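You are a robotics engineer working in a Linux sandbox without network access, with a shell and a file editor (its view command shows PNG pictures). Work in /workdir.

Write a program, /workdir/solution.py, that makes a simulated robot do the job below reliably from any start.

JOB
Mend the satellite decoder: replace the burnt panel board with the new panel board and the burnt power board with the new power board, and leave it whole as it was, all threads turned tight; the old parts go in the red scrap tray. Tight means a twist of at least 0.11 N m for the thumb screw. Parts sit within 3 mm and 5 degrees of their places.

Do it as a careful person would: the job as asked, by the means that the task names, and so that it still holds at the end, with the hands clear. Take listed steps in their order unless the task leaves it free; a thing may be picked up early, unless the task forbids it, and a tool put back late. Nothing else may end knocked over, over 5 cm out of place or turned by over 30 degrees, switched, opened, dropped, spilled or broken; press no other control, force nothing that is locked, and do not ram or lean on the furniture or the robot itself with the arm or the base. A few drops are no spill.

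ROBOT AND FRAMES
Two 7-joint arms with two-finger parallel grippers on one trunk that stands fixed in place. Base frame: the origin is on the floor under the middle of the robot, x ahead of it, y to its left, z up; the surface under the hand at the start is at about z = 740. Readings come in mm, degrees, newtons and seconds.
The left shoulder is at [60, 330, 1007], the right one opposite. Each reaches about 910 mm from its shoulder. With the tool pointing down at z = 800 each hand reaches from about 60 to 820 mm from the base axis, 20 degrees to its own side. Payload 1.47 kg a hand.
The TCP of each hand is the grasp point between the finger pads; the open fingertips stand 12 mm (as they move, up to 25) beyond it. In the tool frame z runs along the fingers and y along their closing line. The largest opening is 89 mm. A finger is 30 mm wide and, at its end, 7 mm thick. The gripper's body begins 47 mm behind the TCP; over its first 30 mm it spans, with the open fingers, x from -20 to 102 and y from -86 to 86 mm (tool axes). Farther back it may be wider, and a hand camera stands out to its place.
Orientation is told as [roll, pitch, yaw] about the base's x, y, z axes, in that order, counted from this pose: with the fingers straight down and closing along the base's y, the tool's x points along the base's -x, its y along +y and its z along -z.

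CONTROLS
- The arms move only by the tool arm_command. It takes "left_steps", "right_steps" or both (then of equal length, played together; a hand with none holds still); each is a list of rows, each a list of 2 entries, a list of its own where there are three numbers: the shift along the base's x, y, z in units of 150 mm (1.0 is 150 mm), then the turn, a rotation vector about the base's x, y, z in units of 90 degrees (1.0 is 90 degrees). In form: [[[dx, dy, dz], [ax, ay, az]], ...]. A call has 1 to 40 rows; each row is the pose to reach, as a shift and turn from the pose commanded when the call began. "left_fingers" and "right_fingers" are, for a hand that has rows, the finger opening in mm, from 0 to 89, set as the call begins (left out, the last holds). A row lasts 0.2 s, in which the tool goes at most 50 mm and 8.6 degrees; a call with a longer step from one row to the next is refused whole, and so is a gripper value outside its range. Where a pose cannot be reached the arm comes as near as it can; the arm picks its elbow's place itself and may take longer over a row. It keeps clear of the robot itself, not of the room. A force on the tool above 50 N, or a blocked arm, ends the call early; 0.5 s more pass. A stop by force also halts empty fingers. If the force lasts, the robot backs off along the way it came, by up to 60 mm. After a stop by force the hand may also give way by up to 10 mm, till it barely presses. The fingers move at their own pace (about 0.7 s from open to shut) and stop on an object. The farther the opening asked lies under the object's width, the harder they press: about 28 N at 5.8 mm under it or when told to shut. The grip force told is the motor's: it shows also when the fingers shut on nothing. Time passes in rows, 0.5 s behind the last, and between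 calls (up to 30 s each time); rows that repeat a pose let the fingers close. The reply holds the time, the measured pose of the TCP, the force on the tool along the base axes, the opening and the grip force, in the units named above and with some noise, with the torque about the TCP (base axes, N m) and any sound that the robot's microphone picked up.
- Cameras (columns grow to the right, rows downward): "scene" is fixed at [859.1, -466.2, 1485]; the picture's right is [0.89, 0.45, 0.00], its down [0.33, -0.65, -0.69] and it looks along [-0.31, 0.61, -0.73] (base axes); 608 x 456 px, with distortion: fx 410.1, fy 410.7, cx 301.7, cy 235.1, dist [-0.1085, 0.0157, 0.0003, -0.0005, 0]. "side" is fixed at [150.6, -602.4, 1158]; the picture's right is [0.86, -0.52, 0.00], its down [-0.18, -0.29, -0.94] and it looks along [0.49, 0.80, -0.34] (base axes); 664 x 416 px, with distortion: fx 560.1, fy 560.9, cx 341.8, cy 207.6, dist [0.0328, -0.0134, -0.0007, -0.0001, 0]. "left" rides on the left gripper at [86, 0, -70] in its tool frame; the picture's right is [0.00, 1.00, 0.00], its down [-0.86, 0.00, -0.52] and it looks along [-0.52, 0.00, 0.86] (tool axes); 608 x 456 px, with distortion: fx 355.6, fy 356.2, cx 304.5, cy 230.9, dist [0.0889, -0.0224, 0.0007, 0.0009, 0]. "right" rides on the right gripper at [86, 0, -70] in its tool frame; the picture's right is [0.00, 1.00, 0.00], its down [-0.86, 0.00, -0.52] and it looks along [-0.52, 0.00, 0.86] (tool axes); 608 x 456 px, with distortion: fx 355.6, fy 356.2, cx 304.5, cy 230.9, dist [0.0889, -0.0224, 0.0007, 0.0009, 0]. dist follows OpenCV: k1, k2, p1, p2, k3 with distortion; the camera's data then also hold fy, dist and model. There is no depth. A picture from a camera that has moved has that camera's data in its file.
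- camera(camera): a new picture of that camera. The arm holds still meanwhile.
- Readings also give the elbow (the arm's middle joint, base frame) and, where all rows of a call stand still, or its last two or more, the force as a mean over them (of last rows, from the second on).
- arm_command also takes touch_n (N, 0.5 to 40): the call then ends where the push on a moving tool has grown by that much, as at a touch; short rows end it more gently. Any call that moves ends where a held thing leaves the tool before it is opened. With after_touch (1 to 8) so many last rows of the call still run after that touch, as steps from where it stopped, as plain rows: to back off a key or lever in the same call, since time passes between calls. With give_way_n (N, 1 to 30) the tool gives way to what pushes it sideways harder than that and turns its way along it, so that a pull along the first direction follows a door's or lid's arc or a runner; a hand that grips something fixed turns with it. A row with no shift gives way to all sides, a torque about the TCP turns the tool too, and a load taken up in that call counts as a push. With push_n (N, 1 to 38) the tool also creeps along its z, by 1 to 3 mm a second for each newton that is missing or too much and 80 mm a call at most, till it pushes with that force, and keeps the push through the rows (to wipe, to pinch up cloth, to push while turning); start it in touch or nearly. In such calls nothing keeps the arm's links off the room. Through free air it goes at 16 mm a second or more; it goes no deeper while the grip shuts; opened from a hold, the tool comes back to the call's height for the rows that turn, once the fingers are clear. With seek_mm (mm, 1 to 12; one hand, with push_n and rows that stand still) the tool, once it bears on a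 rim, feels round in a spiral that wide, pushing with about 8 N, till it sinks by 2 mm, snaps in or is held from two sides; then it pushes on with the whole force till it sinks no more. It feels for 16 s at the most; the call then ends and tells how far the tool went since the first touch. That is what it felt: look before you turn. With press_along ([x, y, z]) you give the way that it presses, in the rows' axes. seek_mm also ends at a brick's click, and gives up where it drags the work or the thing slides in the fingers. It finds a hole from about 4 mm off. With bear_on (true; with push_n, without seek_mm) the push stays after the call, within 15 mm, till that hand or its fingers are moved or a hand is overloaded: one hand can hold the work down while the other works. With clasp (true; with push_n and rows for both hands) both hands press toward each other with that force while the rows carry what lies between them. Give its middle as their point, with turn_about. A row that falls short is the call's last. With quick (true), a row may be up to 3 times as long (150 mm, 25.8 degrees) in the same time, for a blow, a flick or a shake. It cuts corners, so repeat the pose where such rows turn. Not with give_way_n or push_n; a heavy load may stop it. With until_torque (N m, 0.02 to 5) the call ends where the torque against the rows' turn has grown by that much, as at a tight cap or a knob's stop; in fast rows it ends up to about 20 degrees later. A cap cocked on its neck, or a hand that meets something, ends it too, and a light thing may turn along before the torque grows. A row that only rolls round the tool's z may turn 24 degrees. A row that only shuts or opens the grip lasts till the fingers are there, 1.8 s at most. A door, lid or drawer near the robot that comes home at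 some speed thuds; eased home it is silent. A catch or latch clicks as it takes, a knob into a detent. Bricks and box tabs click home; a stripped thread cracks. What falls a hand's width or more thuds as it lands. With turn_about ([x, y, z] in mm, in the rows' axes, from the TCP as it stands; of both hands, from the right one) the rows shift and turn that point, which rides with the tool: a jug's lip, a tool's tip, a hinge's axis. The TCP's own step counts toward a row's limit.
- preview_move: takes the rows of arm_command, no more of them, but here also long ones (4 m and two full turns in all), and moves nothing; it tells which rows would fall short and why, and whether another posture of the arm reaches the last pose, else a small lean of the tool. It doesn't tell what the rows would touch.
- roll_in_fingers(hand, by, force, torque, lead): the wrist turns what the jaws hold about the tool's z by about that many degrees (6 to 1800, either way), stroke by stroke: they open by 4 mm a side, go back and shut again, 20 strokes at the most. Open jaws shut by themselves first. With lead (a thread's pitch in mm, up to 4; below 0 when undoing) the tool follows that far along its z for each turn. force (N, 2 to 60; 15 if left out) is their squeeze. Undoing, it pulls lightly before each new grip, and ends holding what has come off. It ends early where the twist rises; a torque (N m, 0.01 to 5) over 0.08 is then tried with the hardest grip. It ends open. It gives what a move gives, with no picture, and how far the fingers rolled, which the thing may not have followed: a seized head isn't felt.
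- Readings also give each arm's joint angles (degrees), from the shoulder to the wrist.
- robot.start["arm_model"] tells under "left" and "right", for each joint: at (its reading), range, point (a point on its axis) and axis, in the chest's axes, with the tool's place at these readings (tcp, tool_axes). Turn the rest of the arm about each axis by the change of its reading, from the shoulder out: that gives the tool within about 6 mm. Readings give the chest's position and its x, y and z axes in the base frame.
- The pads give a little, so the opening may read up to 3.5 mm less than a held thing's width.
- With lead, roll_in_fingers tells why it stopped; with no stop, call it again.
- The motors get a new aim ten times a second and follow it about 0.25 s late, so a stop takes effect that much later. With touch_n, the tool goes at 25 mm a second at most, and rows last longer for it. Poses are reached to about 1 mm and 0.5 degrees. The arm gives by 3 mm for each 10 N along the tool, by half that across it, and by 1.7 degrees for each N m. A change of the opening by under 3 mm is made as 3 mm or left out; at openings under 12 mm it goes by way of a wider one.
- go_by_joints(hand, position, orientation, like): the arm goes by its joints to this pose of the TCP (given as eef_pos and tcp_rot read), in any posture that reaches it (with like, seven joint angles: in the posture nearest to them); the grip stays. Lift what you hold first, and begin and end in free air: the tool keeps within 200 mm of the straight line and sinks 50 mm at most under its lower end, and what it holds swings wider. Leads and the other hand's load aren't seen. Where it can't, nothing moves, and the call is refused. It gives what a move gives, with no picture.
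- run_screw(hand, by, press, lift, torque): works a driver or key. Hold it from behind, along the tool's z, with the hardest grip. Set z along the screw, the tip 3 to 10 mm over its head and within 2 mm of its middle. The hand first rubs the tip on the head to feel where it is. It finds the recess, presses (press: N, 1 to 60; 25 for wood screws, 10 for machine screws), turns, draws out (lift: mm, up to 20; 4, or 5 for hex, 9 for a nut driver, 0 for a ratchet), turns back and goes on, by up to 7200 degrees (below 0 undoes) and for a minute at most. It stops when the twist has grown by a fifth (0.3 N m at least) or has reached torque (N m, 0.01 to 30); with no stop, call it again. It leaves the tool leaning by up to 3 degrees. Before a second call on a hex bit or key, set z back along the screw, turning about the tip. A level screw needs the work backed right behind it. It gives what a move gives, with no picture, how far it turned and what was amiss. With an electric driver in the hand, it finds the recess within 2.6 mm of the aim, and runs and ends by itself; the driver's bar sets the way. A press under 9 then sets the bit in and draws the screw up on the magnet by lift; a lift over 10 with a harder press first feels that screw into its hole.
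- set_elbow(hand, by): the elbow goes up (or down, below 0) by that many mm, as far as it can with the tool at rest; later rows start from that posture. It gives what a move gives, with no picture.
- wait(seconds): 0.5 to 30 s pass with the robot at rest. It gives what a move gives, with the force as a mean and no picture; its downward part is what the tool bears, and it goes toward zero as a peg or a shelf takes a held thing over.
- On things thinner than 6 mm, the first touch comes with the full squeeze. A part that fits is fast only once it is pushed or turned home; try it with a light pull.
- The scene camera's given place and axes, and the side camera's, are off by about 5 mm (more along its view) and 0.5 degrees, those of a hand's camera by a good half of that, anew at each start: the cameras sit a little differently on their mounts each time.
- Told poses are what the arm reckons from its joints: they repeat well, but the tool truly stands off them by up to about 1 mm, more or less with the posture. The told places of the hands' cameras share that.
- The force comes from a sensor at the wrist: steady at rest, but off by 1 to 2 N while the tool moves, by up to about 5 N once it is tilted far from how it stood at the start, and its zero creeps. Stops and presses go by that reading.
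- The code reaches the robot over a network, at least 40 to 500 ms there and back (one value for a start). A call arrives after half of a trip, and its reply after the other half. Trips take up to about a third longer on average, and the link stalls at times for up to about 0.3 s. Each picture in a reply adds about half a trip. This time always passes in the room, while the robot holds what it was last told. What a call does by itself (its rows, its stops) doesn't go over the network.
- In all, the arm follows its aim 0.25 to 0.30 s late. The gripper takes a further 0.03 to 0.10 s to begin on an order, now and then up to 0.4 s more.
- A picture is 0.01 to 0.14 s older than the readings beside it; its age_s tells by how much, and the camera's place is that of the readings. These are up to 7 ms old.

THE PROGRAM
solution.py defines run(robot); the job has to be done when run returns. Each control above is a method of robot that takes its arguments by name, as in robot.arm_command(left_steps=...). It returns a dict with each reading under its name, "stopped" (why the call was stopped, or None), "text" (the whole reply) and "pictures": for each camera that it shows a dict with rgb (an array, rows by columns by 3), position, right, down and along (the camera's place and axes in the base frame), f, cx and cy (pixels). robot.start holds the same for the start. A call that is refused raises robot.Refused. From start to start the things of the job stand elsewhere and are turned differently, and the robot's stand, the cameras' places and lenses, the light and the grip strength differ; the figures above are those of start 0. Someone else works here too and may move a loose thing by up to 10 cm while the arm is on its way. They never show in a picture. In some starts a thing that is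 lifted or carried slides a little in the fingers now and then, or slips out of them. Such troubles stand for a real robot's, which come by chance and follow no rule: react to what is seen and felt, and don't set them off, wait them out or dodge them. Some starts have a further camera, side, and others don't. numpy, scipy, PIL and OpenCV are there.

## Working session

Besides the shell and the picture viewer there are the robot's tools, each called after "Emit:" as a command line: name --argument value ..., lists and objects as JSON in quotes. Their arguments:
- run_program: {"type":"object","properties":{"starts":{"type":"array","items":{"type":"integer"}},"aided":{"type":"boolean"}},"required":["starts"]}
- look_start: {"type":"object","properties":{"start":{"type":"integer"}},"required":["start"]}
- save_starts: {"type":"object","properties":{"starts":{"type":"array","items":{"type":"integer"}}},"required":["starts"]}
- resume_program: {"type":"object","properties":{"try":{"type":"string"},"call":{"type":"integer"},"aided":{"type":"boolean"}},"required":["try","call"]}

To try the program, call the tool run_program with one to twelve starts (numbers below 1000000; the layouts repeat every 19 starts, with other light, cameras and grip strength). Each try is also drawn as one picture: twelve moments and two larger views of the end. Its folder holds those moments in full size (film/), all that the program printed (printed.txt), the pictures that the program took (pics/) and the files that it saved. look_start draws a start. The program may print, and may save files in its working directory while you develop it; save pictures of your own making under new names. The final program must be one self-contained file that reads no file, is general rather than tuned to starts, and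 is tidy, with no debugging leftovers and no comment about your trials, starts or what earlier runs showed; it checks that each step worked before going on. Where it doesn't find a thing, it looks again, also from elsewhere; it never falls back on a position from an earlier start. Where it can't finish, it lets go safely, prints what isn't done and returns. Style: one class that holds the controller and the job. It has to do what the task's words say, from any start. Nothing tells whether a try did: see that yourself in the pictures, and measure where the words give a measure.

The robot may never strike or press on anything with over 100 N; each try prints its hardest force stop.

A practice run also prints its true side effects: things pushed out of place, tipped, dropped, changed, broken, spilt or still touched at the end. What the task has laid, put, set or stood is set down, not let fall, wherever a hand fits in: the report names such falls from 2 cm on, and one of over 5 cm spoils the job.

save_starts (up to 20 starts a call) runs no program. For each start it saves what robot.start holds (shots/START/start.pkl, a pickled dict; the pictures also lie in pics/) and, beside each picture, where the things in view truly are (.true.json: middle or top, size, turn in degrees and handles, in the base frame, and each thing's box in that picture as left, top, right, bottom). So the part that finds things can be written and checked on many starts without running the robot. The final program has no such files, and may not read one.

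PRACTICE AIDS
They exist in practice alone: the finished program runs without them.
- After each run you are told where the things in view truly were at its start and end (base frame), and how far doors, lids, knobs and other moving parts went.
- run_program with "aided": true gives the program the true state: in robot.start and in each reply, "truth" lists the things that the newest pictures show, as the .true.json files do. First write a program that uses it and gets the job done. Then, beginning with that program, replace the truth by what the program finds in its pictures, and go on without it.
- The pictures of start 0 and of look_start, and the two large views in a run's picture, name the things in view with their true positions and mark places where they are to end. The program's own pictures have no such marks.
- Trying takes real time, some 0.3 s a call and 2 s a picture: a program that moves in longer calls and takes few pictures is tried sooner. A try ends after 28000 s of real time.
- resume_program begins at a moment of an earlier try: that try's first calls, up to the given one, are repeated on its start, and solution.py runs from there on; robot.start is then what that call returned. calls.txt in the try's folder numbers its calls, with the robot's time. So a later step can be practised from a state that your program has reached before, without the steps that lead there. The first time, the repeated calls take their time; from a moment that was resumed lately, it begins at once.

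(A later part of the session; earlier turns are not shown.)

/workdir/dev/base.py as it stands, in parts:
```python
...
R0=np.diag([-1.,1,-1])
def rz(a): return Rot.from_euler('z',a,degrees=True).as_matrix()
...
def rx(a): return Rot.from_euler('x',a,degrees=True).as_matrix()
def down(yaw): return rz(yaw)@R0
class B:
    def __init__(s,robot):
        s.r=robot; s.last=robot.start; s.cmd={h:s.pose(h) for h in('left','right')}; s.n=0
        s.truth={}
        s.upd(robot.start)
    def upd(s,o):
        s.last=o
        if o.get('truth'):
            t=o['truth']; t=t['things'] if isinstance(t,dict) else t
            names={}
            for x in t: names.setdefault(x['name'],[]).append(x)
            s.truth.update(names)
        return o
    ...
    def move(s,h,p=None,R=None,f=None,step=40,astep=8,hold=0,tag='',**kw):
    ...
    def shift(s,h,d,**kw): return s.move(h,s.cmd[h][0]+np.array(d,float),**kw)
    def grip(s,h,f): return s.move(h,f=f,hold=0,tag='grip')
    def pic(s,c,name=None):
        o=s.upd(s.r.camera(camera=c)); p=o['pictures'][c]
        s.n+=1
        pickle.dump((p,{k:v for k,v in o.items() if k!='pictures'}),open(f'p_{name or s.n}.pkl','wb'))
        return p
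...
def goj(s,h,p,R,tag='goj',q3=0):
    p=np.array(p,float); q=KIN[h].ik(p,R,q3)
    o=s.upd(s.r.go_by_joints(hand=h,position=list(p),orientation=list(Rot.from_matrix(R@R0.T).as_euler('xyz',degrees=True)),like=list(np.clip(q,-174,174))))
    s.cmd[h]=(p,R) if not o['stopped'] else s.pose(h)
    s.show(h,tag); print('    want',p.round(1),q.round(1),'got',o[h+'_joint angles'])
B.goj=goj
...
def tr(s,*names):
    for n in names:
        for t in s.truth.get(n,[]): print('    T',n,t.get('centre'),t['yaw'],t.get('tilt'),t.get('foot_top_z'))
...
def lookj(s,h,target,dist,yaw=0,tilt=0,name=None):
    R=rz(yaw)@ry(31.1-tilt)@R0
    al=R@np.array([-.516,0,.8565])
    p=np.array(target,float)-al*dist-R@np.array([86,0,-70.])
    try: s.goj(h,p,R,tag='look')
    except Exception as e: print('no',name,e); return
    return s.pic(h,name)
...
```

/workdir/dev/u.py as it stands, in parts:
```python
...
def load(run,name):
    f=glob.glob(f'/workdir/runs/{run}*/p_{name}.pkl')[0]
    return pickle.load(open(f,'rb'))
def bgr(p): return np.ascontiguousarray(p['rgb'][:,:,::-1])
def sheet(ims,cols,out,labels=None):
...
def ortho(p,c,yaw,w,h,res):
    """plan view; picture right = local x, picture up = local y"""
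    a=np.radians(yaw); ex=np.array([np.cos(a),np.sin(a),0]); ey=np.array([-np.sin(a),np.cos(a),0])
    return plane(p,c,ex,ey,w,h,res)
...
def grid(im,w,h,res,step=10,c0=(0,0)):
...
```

View /workdir/v/a.png

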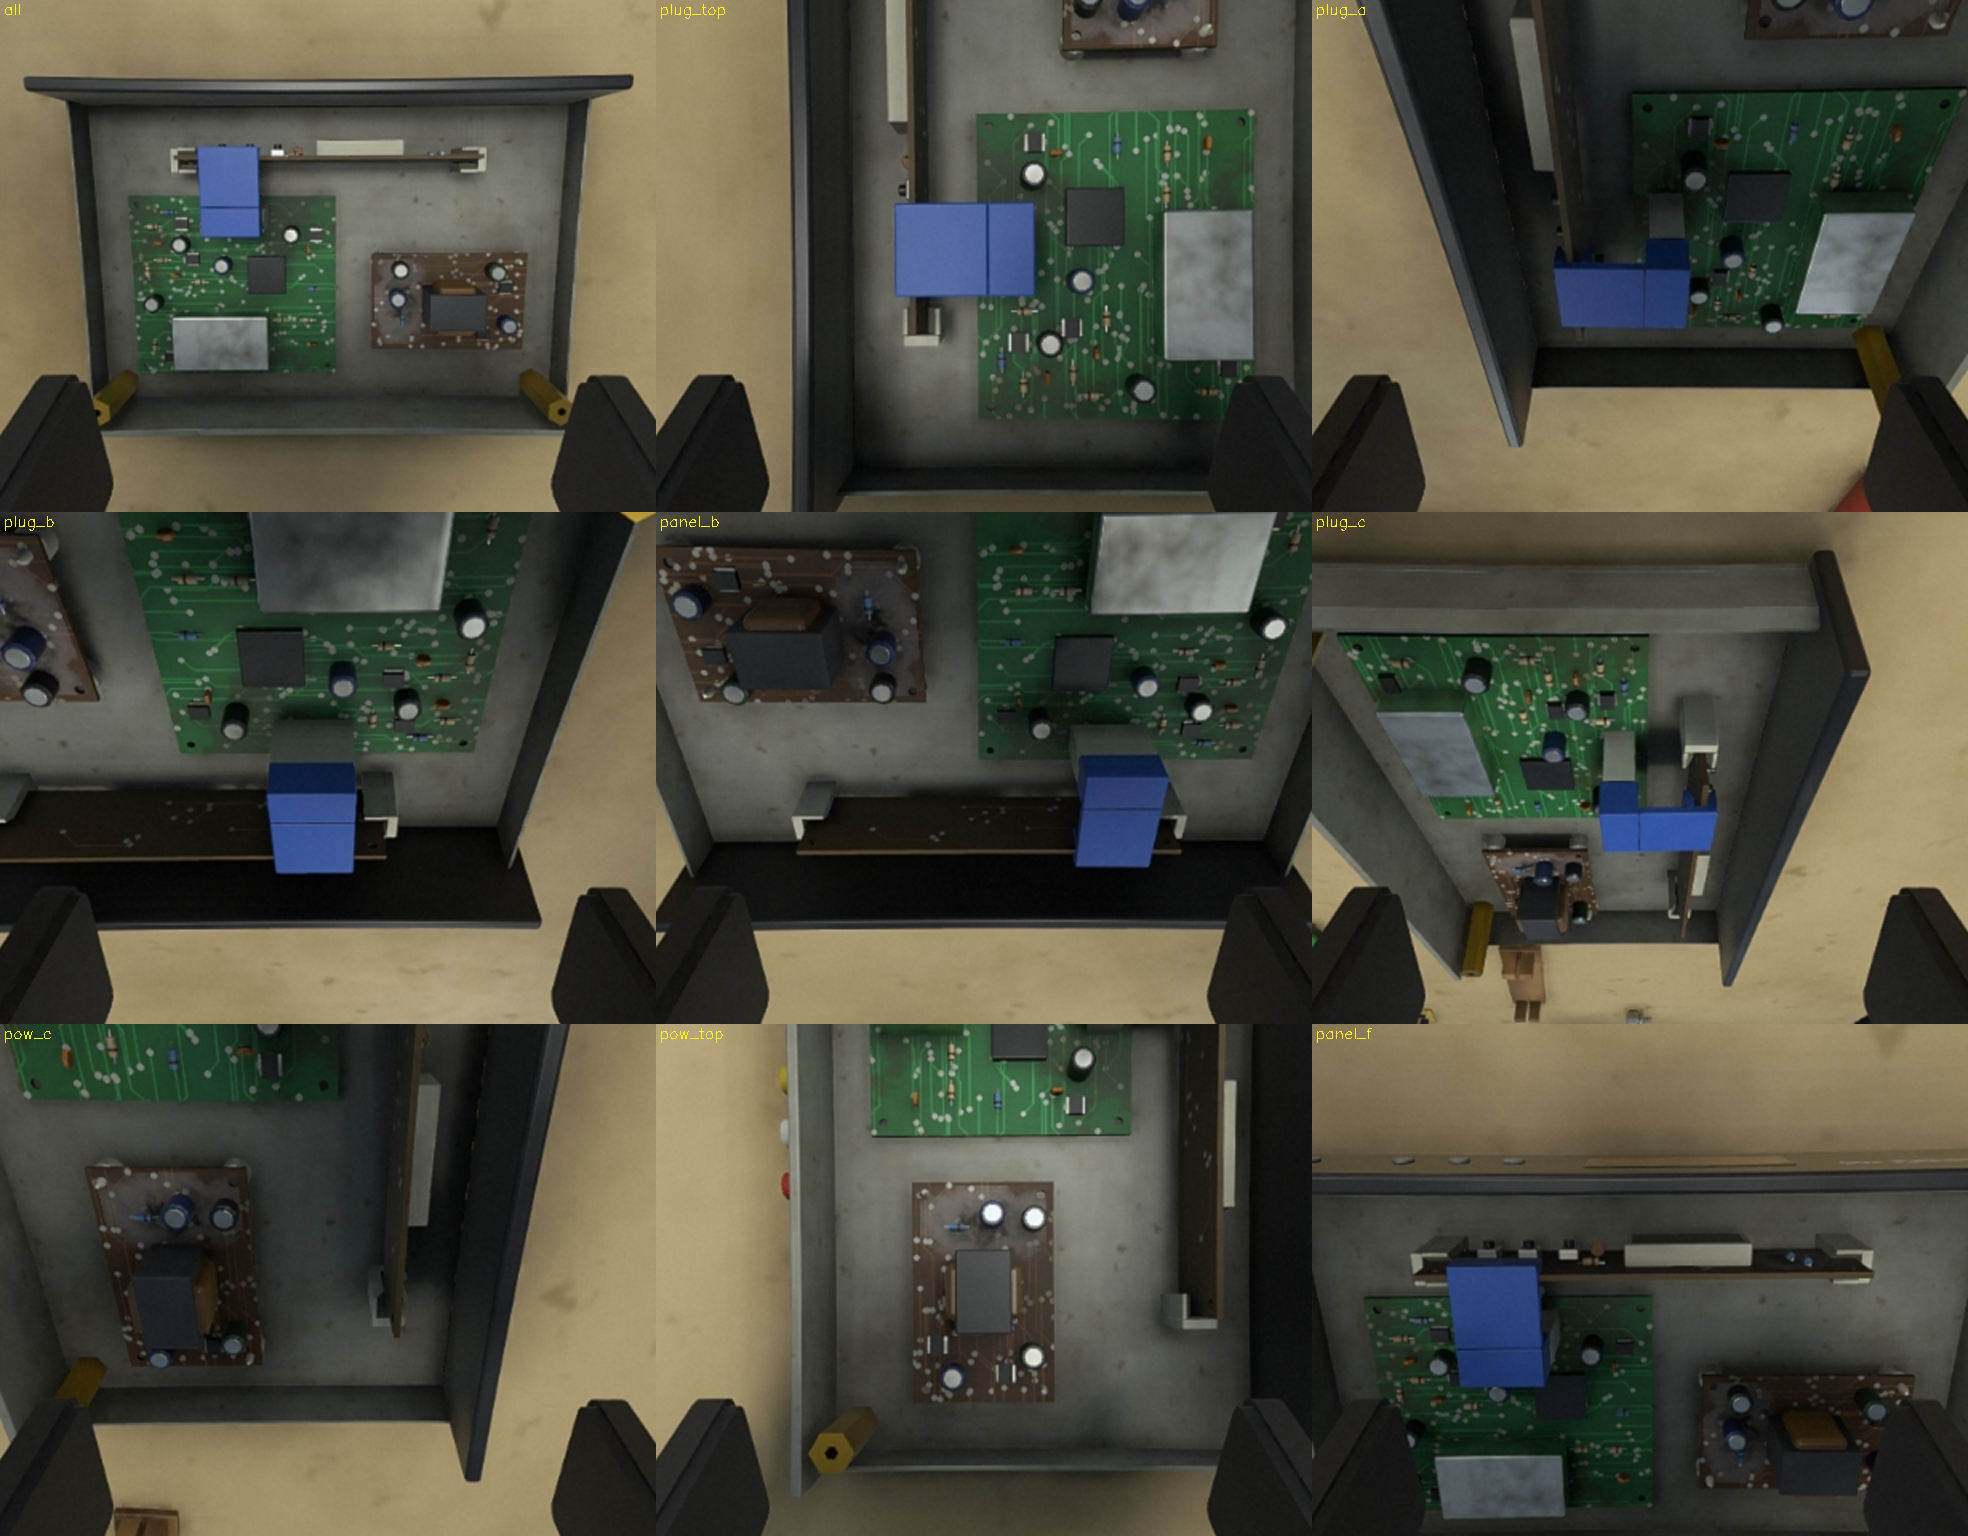

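```bash
cd /workdir/dev; python3 -c "
from u import *
print(load('005','all')[1].keys())
for k in ['all','plug_top','plug_c','panel_f','np_a','np_top','np_b','nw_top','nw_a','rack']:
    o=load('005',k)[1]
    print(k,[(t['name'],t['centre'],t['tilt']) for t in o['truth'] if t['name'] in('thumb screw','new power board')])
n=['np_a','np_top','np_b','nw_top','nw_a','rack']
sheet([cv2.resize(bgr(load('005',k)[0])[60:380,100:510],None,fx=1.4,fy=1.4,interpolation=cv2.INTER_CUBIC) for k in n],3,'b',n)
"
```

```text
dict_keys(['stopped', 'text', 'taken', 'truth'])
all [('new power board', [624.0, 410.0, 752.0], 0), ('thumb screw', [402.0, 387.0, 748.0], 90), ('thumb screw', [418.0, -492.0, 779.0], 0)]
plug_top [('new power board', [624.0, 410.0, 752.0], 0), ('thumb screw', [402.0, 387.0, 748.0], 90), ('thumb screw', [418.0, -492.0, 779.0], 0)]
plug_c [('new power board', [624.0, 410.0, 752.0], 0), ('thumb screw', [402.0, 387.0, 748.0], 90), ('thumb screw', [418.0, -492.0, 779.0], 0)]
panel_f [('new power board', [624.0, 410.0, 752.0], 0), ('thumb screw', [402.0, 387.0, 748.0], 90), ('thumb screw', [418.0, -492.0, 779.0], 0)]
np_a [('new power board', [624.0, 410.0, 752.0], 0), ('thumb screw', [402.0, 387.0, 748.0], 90), ('thumb screw', [418.0, -492.0, 779.0], 0)]
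np_top [('new power board', [624.0, 410.0, 752.0], 0), ('thumb screw', [402.0, 387.0, 748.0], 90), ('thumb screw', [418.0, -492.0, 779.0], 0)]
np_b [('new power board', [624.0, 410.0, 752.0], 0), ('thumb screw', [402.0, 387.0, 748.0], 90), ('thumb screw', [418.0, -492.0, 779.0], 0)]
nw_top [('new power board', [643.0, 427.0, 752.0], 0), ('thumb screw', [402.0, 387.0, 748.0], 90), ('thumb screw', [418.0, -492.0, 779.0], 0)]
nw_a [('new power board', [643.0, 427.0, 752.0], 0), ('thumb screw', [402.0, 387.0, 748.0], 90), ('thumb screw', [418.0, -492.0, 779.0], 0)]
rack [('new power board', [643.0, 427.0, 752.0], 0), ('thumb screw', [402.0, 387.0, 748.0], 90), ('thumb screw', [418.0, -492.0, 779.0], 0)]
```

View /workdir/v/b.png

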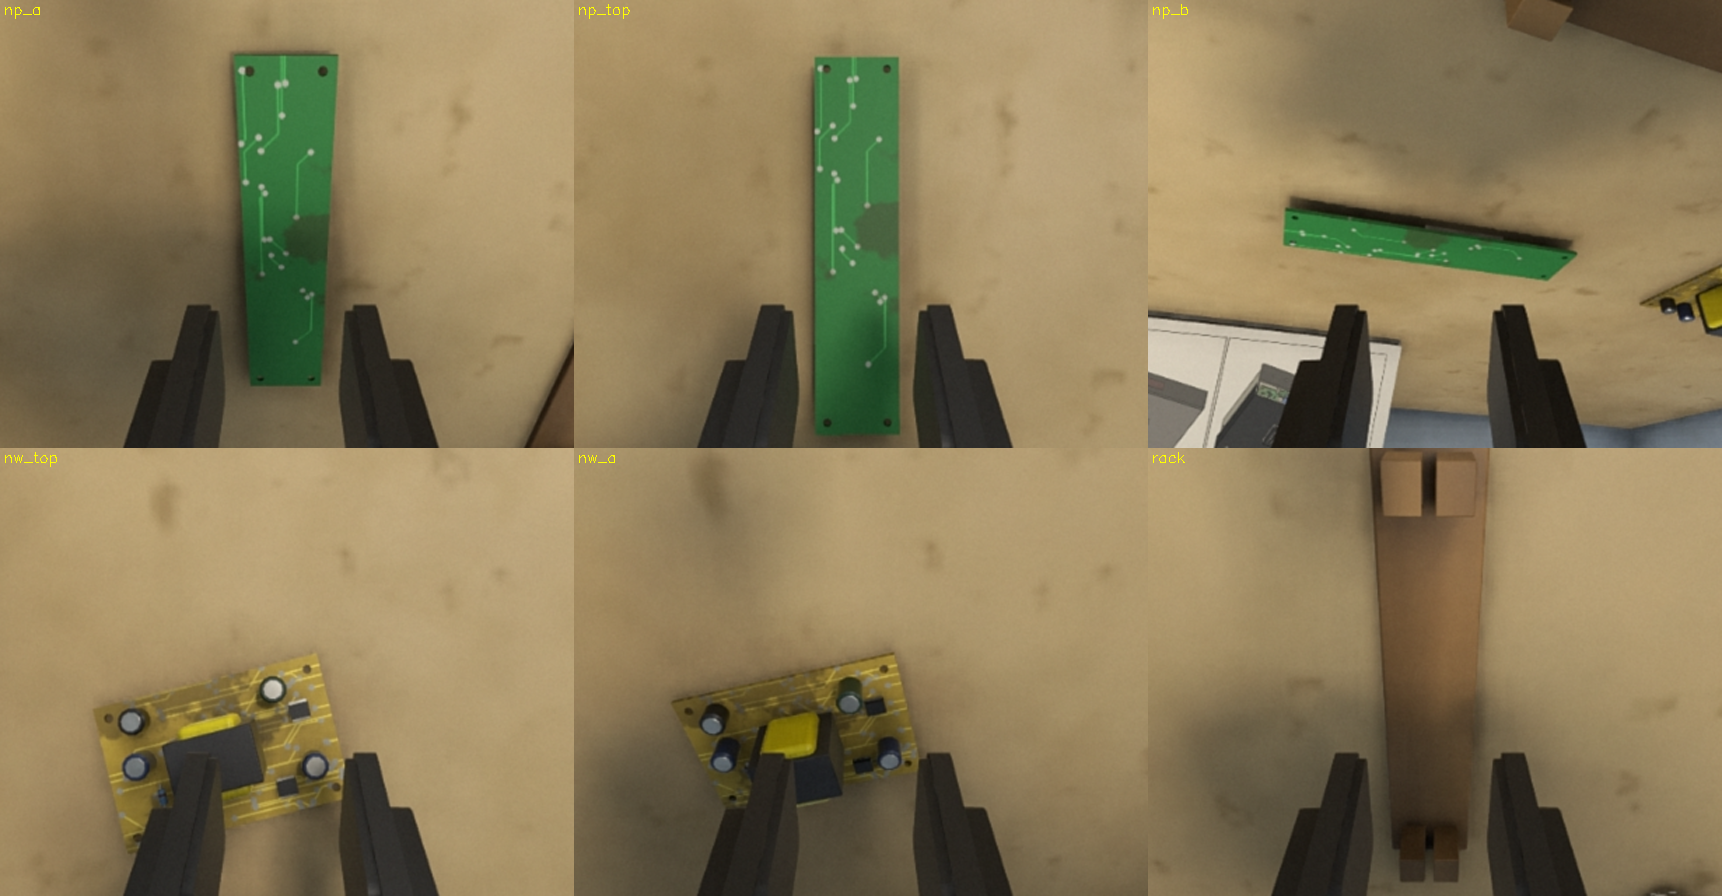

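```bash
cd /workdir/dev; python3 -c "
from u import *
A=[];B=[]
for s in range(19):
    d=pickle.load(open(f'../shots/{s}/start.pkl','rb'))
    T={t['name']:t for f in glob.glob(f'../shots/{s}/pics/*.true.json') for t in json.load(open(f))['things']}
    t=T['new panel board']; a=ortho(d['pictures']['left'],t['centre'][:2]+[t['foot_top_z'][1]],t['yaw'],150,60,2)
    t=T['new power board']; b=ortho(d['pictures']['left'],t['centre'][:2]+[745],t['yaw'],90,60,2)
    A.append(np.hstack([a,b]))
sheet(A,4,'a',list(range(19)))
C=np.array([468,35.3,740.])
sheet([grid(ortho(load('005','all')[0],C+[0,0,z],-84,250,170,3.8),250,170,3.8) for z in (14,45)],2,'b')
"
```

```text
(no output)
```

View /workdir/v/a.png

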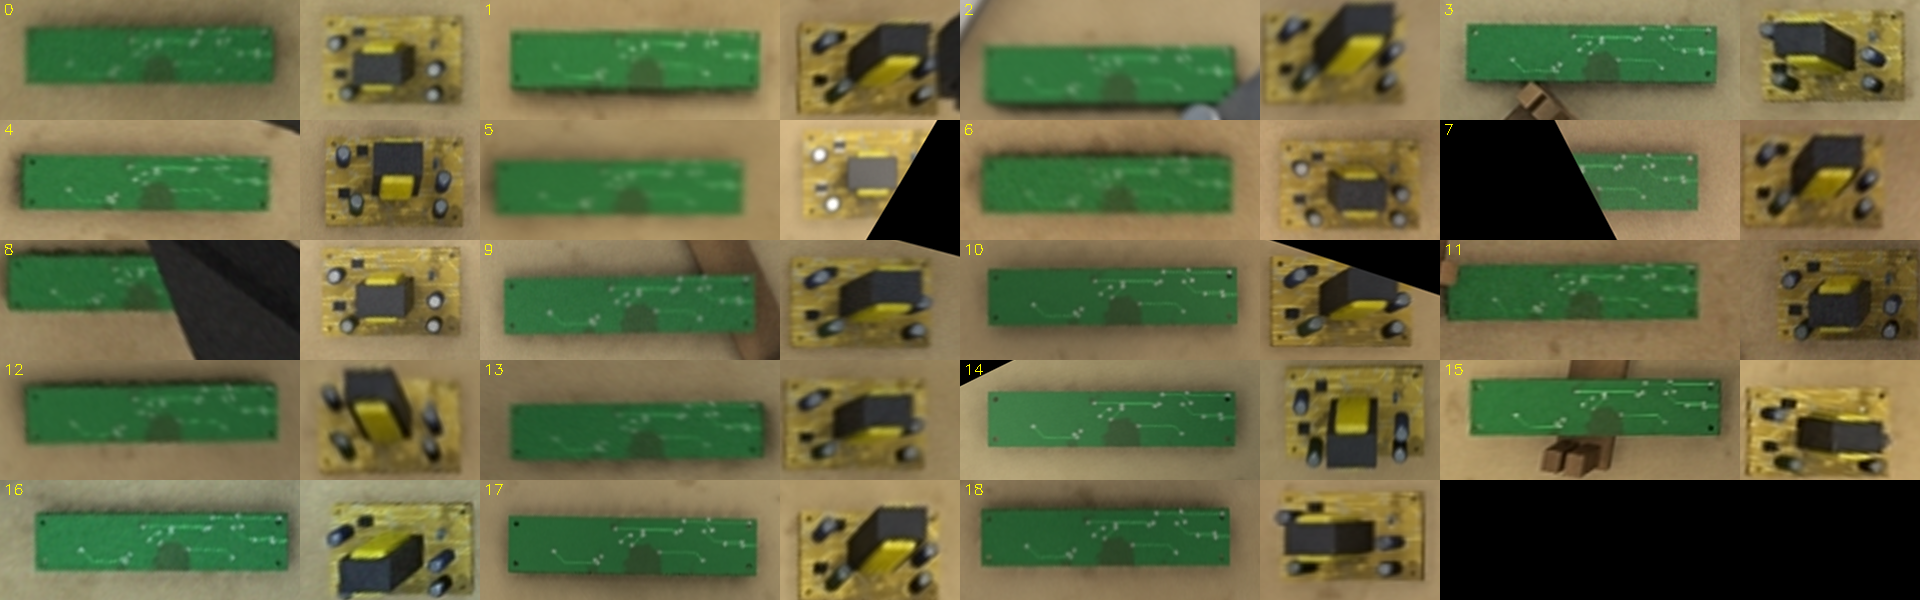

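View /workdir/v/b.png

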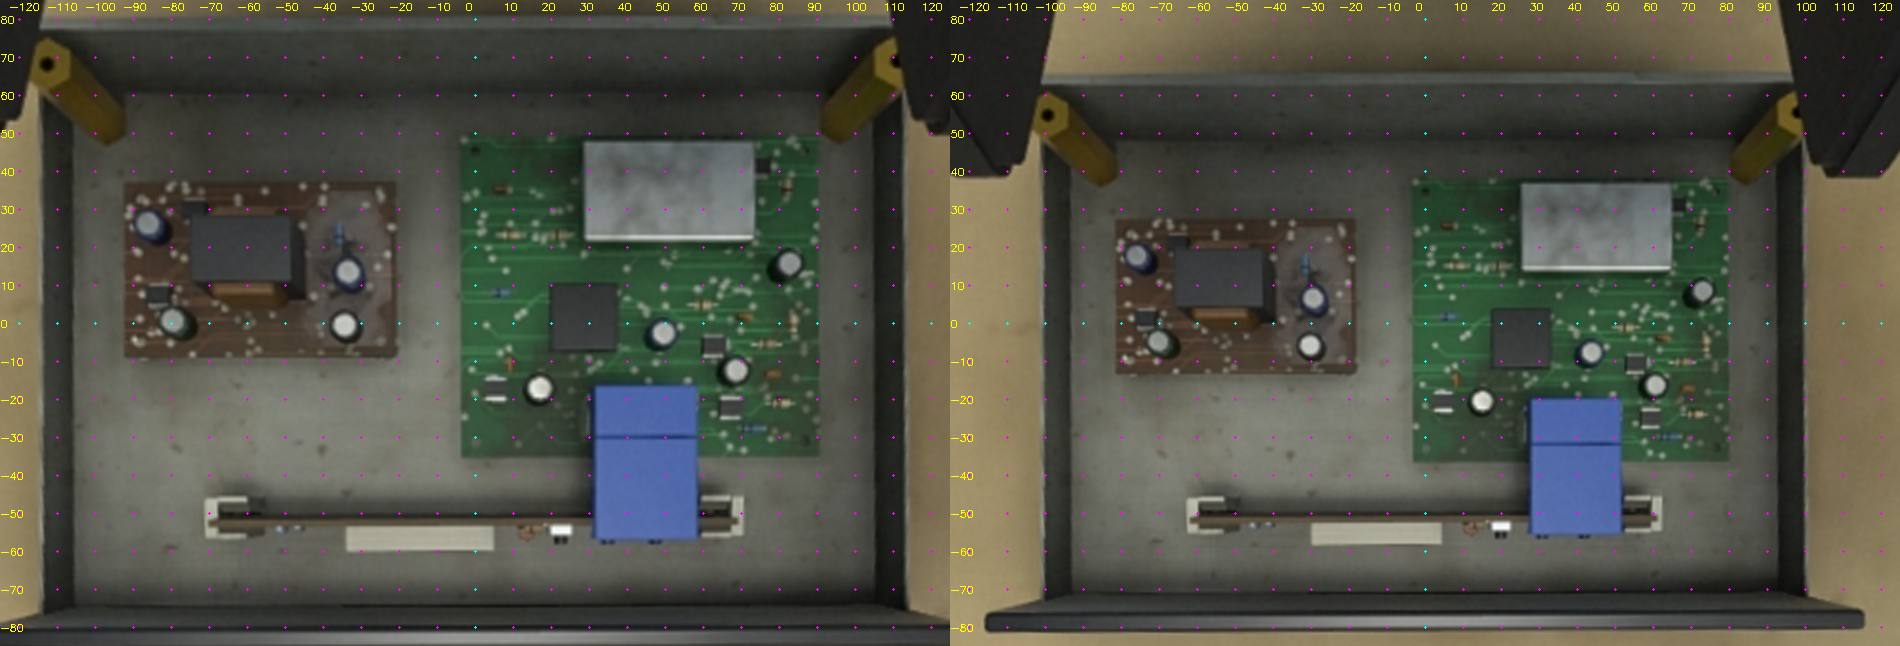

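```bash
cd /workdir; python3 - <<'E'
s=open('dev/base.py').read()
s=s.replace("s.r=robot; s.last=robot.start;","s.r=robot; s.last=robot.start if 'left_eef_pos' in robot.start else robot.wait(seconds=0.5);")
s=s.replace("        s.last=o\n","        if 'left_eef_pos' in o: s.last=o\n")
s=s.replace("; print('    want',p.round(1),q.round(1),'got',o[h+'_joint angles'])","")
open('dev/base.py','w').write(s)
E
cat > dev/e5.py <<'E'
def run(robot):
    b=B(robot); h='right'; Y=-84
    D=lambda x,y,z: np.array([468,35.3,740])+rz(Y)@np.array([x,y,z])
    b.goj(h,D(40,-24,110),down(Y+90))
    b.move(h,D(40,-24,75),f=36); b.move(h,D(40,-24,58)); b.pic(h,'pl0'); b.grip(h,0)
    for k in range(4):
        b.shift(h,[0,0,1.5],hold=2,tag='pull')
    b.pic(h,'pl1'); b.tr('link plug','decoder base')
    if b.truth['decoder base'][0]['foot_top_z'][1]>787.5:
        b.shift(h,[0,0,-6],step=2)
        Rl=rz(Y+90)@rx(-35)@R0
        b.goj('left',D(-57,16,110)-Rl[:,2]*24,Rl)
        b.move('left',D(-57,16,48)-Rl[:,2]*24,f=0)
        b.shift('left',[0,0,-20],step=2,touch_n=10,tag='hold')
        b.shift('left',[0,0,-5],step=2,hold=2,tag='hold')
        b.pic('side','holding')
        for k in range(9):
            b.shift(h,[0,0,1.0],hold=2,tag='pull'); print(b.last['left_wrist_force'])
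        b.shift(h,[0,0,10],step=2); b.pic(h,'pl2'); b.tr('link plug','decoder base')
        b.shift('left',[0,0,80]); b.shift('left',[0,150,30])
    b.shift(h,[0,0,15],step=3); b.pic(h,'pl3')
    b.shift(h,[0,0,110],step=30); b.pic(h,'pl4'); b.tr('link plug','decoder base')
    P=b.cmd[h][0]-[0,0,25]
    b.grip('left',89)
    b.lookj('left',P,190,Y,90,'pl_side')
    b.goj('left',[400,350,950],down(60))
    b.move(h,[330,-170,800]); b.move(h,[330,-170,782]); b.shift(h,[0,0,-12],step=1,touch_n=1,tag='set')
    b.pic(h,'pl5');b.grip(h,40); b.pic(h,'pl6'); b.tr('link plug')
    b.shift(h,[0,0,90]); b.pic(h,'pl7'); b.tr('link plug')
    b.goj(h,[330,-170,830],down(Y)); b.pic(h,'pl8')
    b.shift(h,[0,0,60])
    b.goj(h,D(0,-48,110),down(Y)); b.move(h,D(0,-48,75),f=12); b.pic(h,'bp0')
    b.move(h,D(0,-48,50),step=1.5,touch_n=2,tag='touch display'); b.shift(h,[0,0,1]); b.grip(h,0); b.pic(h,'bp1')
    for k in range(3):
        b.shift(h,[0,0,1.5],hold=2,tag='pull')
    b.pic(h,'bp2'); b.tr('burnt panel board','decoder base')
    b.shift(h,[0,0,30],step=4,hold=2);b.pic(h,'bp3'); b.tr('burnt panel board','decoder base')
E
cat dev/base.py dev/e5.py > solution.py
```

```text
(no output)
```

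Emit:
resume_program --try "004_start1" --call 72 --aided true

```text
start 1: the program ran to its end; ended at 263 s after 61 calls; force stops 0; side effects: sat panel old is still touched; picture: runs/006_start1/film.png
truly, at the start (base frame, mm): decoder base middle [468.0, 36.0, 763.0], turned -84.0 degrees; new power board middle [624.0, 410.0, 752.0], turned -3.0 degrees; new panel board middle [628.0, 250.0, 744.0], turned -86.0 degrees; vented cover middle [468.0, 36.0, 774.0], turned -84.0 degrees; thumb screw middle [514.0, 139.0, 789.0], turned -84.0 degrees; thumb screw middle [535.0, -56.0, 789.0], turned -84.0 degrees; red scrap tray top [650.0, -260.0, 744.0], turned -90.0 degrees
truly, at the end (base frame, mm): decoder base middle [468.0, 35.0, 763.0], turned -84.0 degrees; new power board middle [624.0, 410.0, 752.0], turned -3.0 degrees; new panel board middle [628.0, 250.0, 744.0], turned -86.0 degrees; vented cover middle [352.0, -400.0, 764.0], turned -84.0 degrees; link plug middle [316.0, -172.0, 745.0], turned -84.0 degrees; thumb screw middle [402.0, 387.0, 748.0], turned -80.0 degrees; thumb screw middle [418.0, -492.0, 779.0], turned -17.0 degrees; burnt panel board middle [417.0, 30.0, 799.0], turned -84.0 degrees; burnt power board middle [478.0, 92.0, 766.0], turned -84.0 degrees; red scrap tray top [650.0, -260.0, 744.0], turned -90.0 degrees; scrap tray middle [650.0, -260.0, 754.0], turned -90.0 degrees; decoder leaflet middle [861.0, 67.0, 873.0], turned -91.0 degrees
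 t 234.3 rt 136.6 right [330.1, -170.1, 800.1] [0.1, -0.3, 5.9] F [0.1, -0.3, 0.0] T [0.05, 0.03, 0.0] w 24.0 28.1  []
 t 235.3 rt 138.5 right [330.5, -170.5, 782.9] [0.0, -0.2, 6.0] F [0.2, -0.3, 0.3] T [0.05, 0.02, 0.0] w 24.0 28.2  []
set t 237.7 rt 143.1 right [330.6, -170.0, 775.2] [0.0, -0.2, 5.9] F [0.2, 0.0, 0.0] T [0.01, 0.03, -0.01] w 24.0 27.7 stopped in row 9 (right hand): the force on the tool changed by as much as was asked; the  []
grip t 239.2 rt 145.7 right [330.7, -169.9, 775.3] [0.0, -0.2, 5.9] F [0.3, 0.0, 0.2] T [0.0, 0.04, 0.0] w 40.0 0.0  []
    T link plug [316.0, -172.0, 745.0] -84.0 21 [730.0, 761.0]
 t 241.0 rt 148.5 right [330.9, -169.8, 865.7] [0.0, -0.3, 5.9] F [0.2, -0.1, 0.1] T [0.02, 0.03, 0.0] w 40.0 0.2  []
    T link plug [316.0, -172.0, 745.0] -84.0 21 [730.0, 761.0]
goj t 243.9 rt 151.8 right [330.5, -170.1, 830.1] [0.0, 0.0, -84.2] F [0.1, 0.0, 0.2] T [0.01, 0.03, 0.0] w 40.0 0.1  []
 t 245.4 rt 154.2 right [329.7, -170.0, 890.7] [0.1, 0.0, -84.1] F [0.0, 0.2, 0.0] T [-0.02, -0.01, 0.0] w 40.0 0.0  []
goj t 247.9 rt 157.5 right [420.2, 29.6, 850.5] [0.0, 0.0, -84.1] F [0.1, 0.1, 0.0] T [-0.01, 0.02, 0.0] w 40.0 0.0  []
 t 249.6 rt 159.3 right [420.5, 30.5, 814.8] [0.0, 0.0, -84.1] F [0.1, 0.0, 0.2] T [0.0, 0.02, 0.0] w 12.2 0.1  []
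touch display t 253.5 rt 164.6 right [420.5, 30.5, 796.7] [0.0, 0.0, -84.1] F [0.1, 0.2, 0.1] T [0.0, 0.04, 0.0] w 12.2 0.0 stopped in row 14 (right hand): the force on the tool changed by as much as was asked; the []
 t 254.4 rt 165.8 right [420.6, 30.4, 797.8] [0.0, 0.0, -84.1] F [0.1, -0.1, -0.1] T [0.02, 0.01, -0.01] w 12.2 0.1  []
grip t 255.6 rt 167.1 right [420.6, 30.5, 797.8] [0.0, 0.0, -84.1] F [0.1, 0.0, -0.1] T [0.03, 0.04, 0.0] w 2.6 24.5  []
pull t 257.2 rt 170.7 right [420.6, 30.5, 798.7] [0.0, 0.0, -84.1] F [0.0, 0.1, 0.0] T [-0.01, 0.02, 0.01] w 2.6 24.3  []
pull t 258.5 rt 172.9 right [420.7, 30.6, 800.6] [0.0, 0.0, -84.1] F [-0.2, 0.2, -0.4] T [-0.03, 0.0, -0.01] w 2.6 24.9  []
pull t 259.9 rt 175.4 right [420.7, 30.3, 802.6] [0.0, 0.0, -84.1] F [0.1, 0.1, -0.2] T [-0.01, 0.03, 0.0] w 2.6 24.8  []
    T burnt panel board [418.0, 30.0, 770.0] -84.0 0 [756.0, 784.0]
    T decoder base [468.0, 35.0, 763.0] -84.0 0 [740.0, 787.0]
 t 262.9 rt 181.4 right [420.4, 30.0, 831.9] [0.0, 0.0, -84.1] F [0.1, 0.2, -0.5] T [-0.03, 0.02, -0.01] w 2.6 24.5  []
    T burnt panel board [417.0, 30.0, 799.0] -84.0 0 [785.0, 813.0]
    T decoder base [468.0, 35.0, 763.0] -84.0 0 [740.0, 787.0]
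```

```bash
cd /workdir/dev; cut -c1-230 ../runs/006*/printed.txt | head -42;  tail -1 ../runs/006*/calls.txt; python3 -c "
from u import *
n=[k for k in ['pl0','holding','pl2','pl3','pl_side','pl6','pl8','bp1','bp3'] if glob.glob(f'../runs/006*/p_{k}.pkl')]
sheet([cv2.resize(bgr(load('006',k)[0])[150:380,170:450],None,fx=2.2,fy=2.2,interpolation=cv2.INTER_CUBIC) for k in n],3,'a',n)
"
```

```text
goj t 182.1 rt 4.3 right [448.8, -6.8, 850.0] [-0.1, 0.0, 6.0] F [0.0, 0.0, 0.3] T [0.01, 0.0, 0.0] w 88.3 0.0  []
 t 183.5 rt 5.8 right [448.1, -7.2, 814.9] [0.0, -0.2, 5.9] F [0.2, 0.1, 0.0] T [-0.01, 0.03, -0.01] w 35.5 0.0  []
 t 184.5 rt 7.1 right [448.8, -6.7, 798.5] [0.0, -0.2, 5.9] F [0.0, 0.0, 0.3] T [0.0, 0.0, 0.0] w 35.5 0.0  []
grip t 185.9 rt 10.2 right [448.5, -7.0, 798.3] [0.0, -0.2, 5.9] F [0.1, -0.1, 0.4] T [-0.01, 0.02, 0.0] w 24.0 27.8  []
pull t 187.2 rt 13.0 right [448.5, -7.0, 798.3] [0.0, -0.2, 5.9] F [0.6, 0.5, -2.4] T [0.02, -0.02, 0.01] w 24.0 28.0  []
pull t 188.6 rt 15.5 right [448.3, -7.0, 799.9] [0.0, -0.2, 5.9] F [0.3, 0.4, -3.7] T [0.0, 0.04, 0.0] w 24.0 28.3  []
pull t 189.9 rt 18.7 right [448.4, -7.0, 801.5] [0.0, -0.2, 5.9] F [0.0, 0.3, -3.5] T [0.0, 0.01, -0.01] w 24.0 28.4  []
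pull t 191.2 rt 21.3 right [448.4, -7.2, 803.5] [0.0, -0.2, 5.9] F [0.0, 0.3, -3.7] T [0.0, 0.0, -0.01] w 24.0 27.5  []
    T link plug [437.0, -8.0, 778.0] -84.0 1 [768.0, 788.0]
    T decoder base [467.0, 35.0, 767.0] -84.0 2 [740.0, 794.0]
 t 192.9 rt 25.7 right [448.9, -6.8, 798.6] [-0.1, -0.2, 5.9] F [-1.1, -1.4, 0.0] T [-0.08, 0.05, 0.0] w 24.0 28.0  []
goj t 196.8 rt 35.8 left [477.0, 106.9, 869.6] [-35.1, 0.0, 5.9] F [0.2, -0.6, 0.3] T [0.12, 0.05, -0.04] w 29.4 0.1  []
 t 198.1 rt 39.0 left [476.7, 107.3, 807.5] [-35.1, -0.1, 5.9] F [0.8, -0.6, 0.2] T [0.1, 0.12, -0.08] w 0.0 22.4  []
hold t 200.4 rt 45.4 left [477.1, 106.9, 800.3] [-35.3, -0.2, 5.8] F [0.5, -0.3, 0.7] T [0.11, 0.09, -0.07] w 0.0 22.6 stopped in row 8 (left hand): the force on the tool changed by as much as was asked; the c []
hold t 202.1 rt 52.0 left [477.1, 106.9, 800.2] [-35.3, -0.1, 5.7] F [-1.9, 0.2, 10.2] T [-0.01, 0.11, -0.05] w 0.0 22.4  []
pull t 203.8 rt 57.8 right [448.8, -6.8, 798.6] [0.0, -0.3, 5.9] F [1.3, 0.5, -2.8] T [-0.01, -0.03, 0.0] w 24.0 27.7  []
[-2.1, 0.0, 10.1]
pull t 205.1 rt 62.2 right [448.8, -6.8, 798.6] [0.0, -0.3, 5.9] F [1.7, 1.0, -5.8] T [0.01, -0.03, 0.0] w 24.0 28.1  []
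[-2.1, 0.1, 10.2]
pull t 206.4 rt 66.7 right [448.9, -7.1, 799.7] [0.0, -0.2, 5.9] F [1.1, 0.4, -5.8] T [-0.01, 0.0, -0.01] w 24.0 28.3  []
[-1.9, 0.0, 10.4]
pull t 207.8 rt 70.8 right [449.0, -7.1, 800.8] [0.0, -0.2, 5.9] F [1.2, 0.5, -6.0] T [-0.02, 0.04, -0.01] w 24.0 27.7  []
[-2.0, -0.2, 10.3]
pull t 209.1 rt 75.4 right [449.0, -7.1, 800.8] [0.0, -0.2, 5.9] F [1.1, 0.4, -5.8] T [-0.01, 0.04, 0.0] w 24.0 27.3  []
[-2.0, -0.2, 10.2]
pull t 210.4 rt 79.6 right [448.8, -6.7, 805.1] [0.1, -0.2, 5.9] F [-0.6, 0.7, 2.0] T [0.02, 0.03, 0.0] w 24.0 27.4  ['heard: pop']
[-1.8, 0.1, 10.2]
pull t 211.7 rt 83.2 right [448.8, -7.1, 805.2] [0.0, -0.3, 5.9] F [0.5, 0.0, 0.8] T [0.0, -0.02, 0.0] w 24.0 28.3  []
[-1.5, -0.1, 10.2]
pull t 213.1 rt 86.6 right [448.8, -6.9, 806.3] [0.0, -0.3, 5.9] F [0.8, 0.2, 0.4] T [0.01, -0.01, -0.01] w 24.0 28.0  []
[-1.5, 0.0, 10.0]
pull t 214.4 rt 89.7 right [448.7, -7.1, 807.4] [0.0, -0.2, 5.9] F [0.0, 0.0, 0.0] T [0.01, 0.01, 0.0] w 24.0 28.1  []
[-1.5, 0.0, 10.1]
 t 216.1 rt 94.1 right [448.8, -7.3, 817.1] [0.0, -0.2, 5.9] F [0.4, 0.0, -0.2] T [0.0, 0.05, 0.0] w 24.0 27.9  []
    T link plug [438.0, -9.0, 791.0] -84.0 1 [781.0, 802.0]
    T decoder base [468.0, 35.0, 763.0] -84.0 0 [740.0, 787.0]
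 t 217.7 rt 99.0 left [476.1, 107.5, 875.5] [-35.0, -0.1, 6.0] F [0.4, -0.7, 0.2] T [0.12, 0.07, -0.05] w 0.0 22.4  []
 t 219.3 rt 102.7 left [476.1, 256.9, 905.2] [-35.1, -0.1, 5.9] F [0.7, -0.7, 0.4] T [0.14, 0.09, -0.07] w 0.0 22.7  []
 t 221.0 rt 106.7 right [449.1, -6.6, 832.3] [0.0, -0.2, 5.9] F [0.0, 0.0, 0.1] T [0.01, -0.01, -0.01] w 24.0 27.6  []
 t 222.8 rt 111.2 right [448.6, -7.4, 942.0] [0.0, -0.2, 5.9] F [0.3, 0.1, -0.2] T [-0.01, 0.05, 0.0] w 24.0 28.1  []
    T link plug [438.0, -8.0, 917.0] -84.0 1 [906.0, 927.0]
    T decoder base [468.0, 35.0, 763.0] -84.0 0 [740.0, 787.0]
133 263.1 s camera
```

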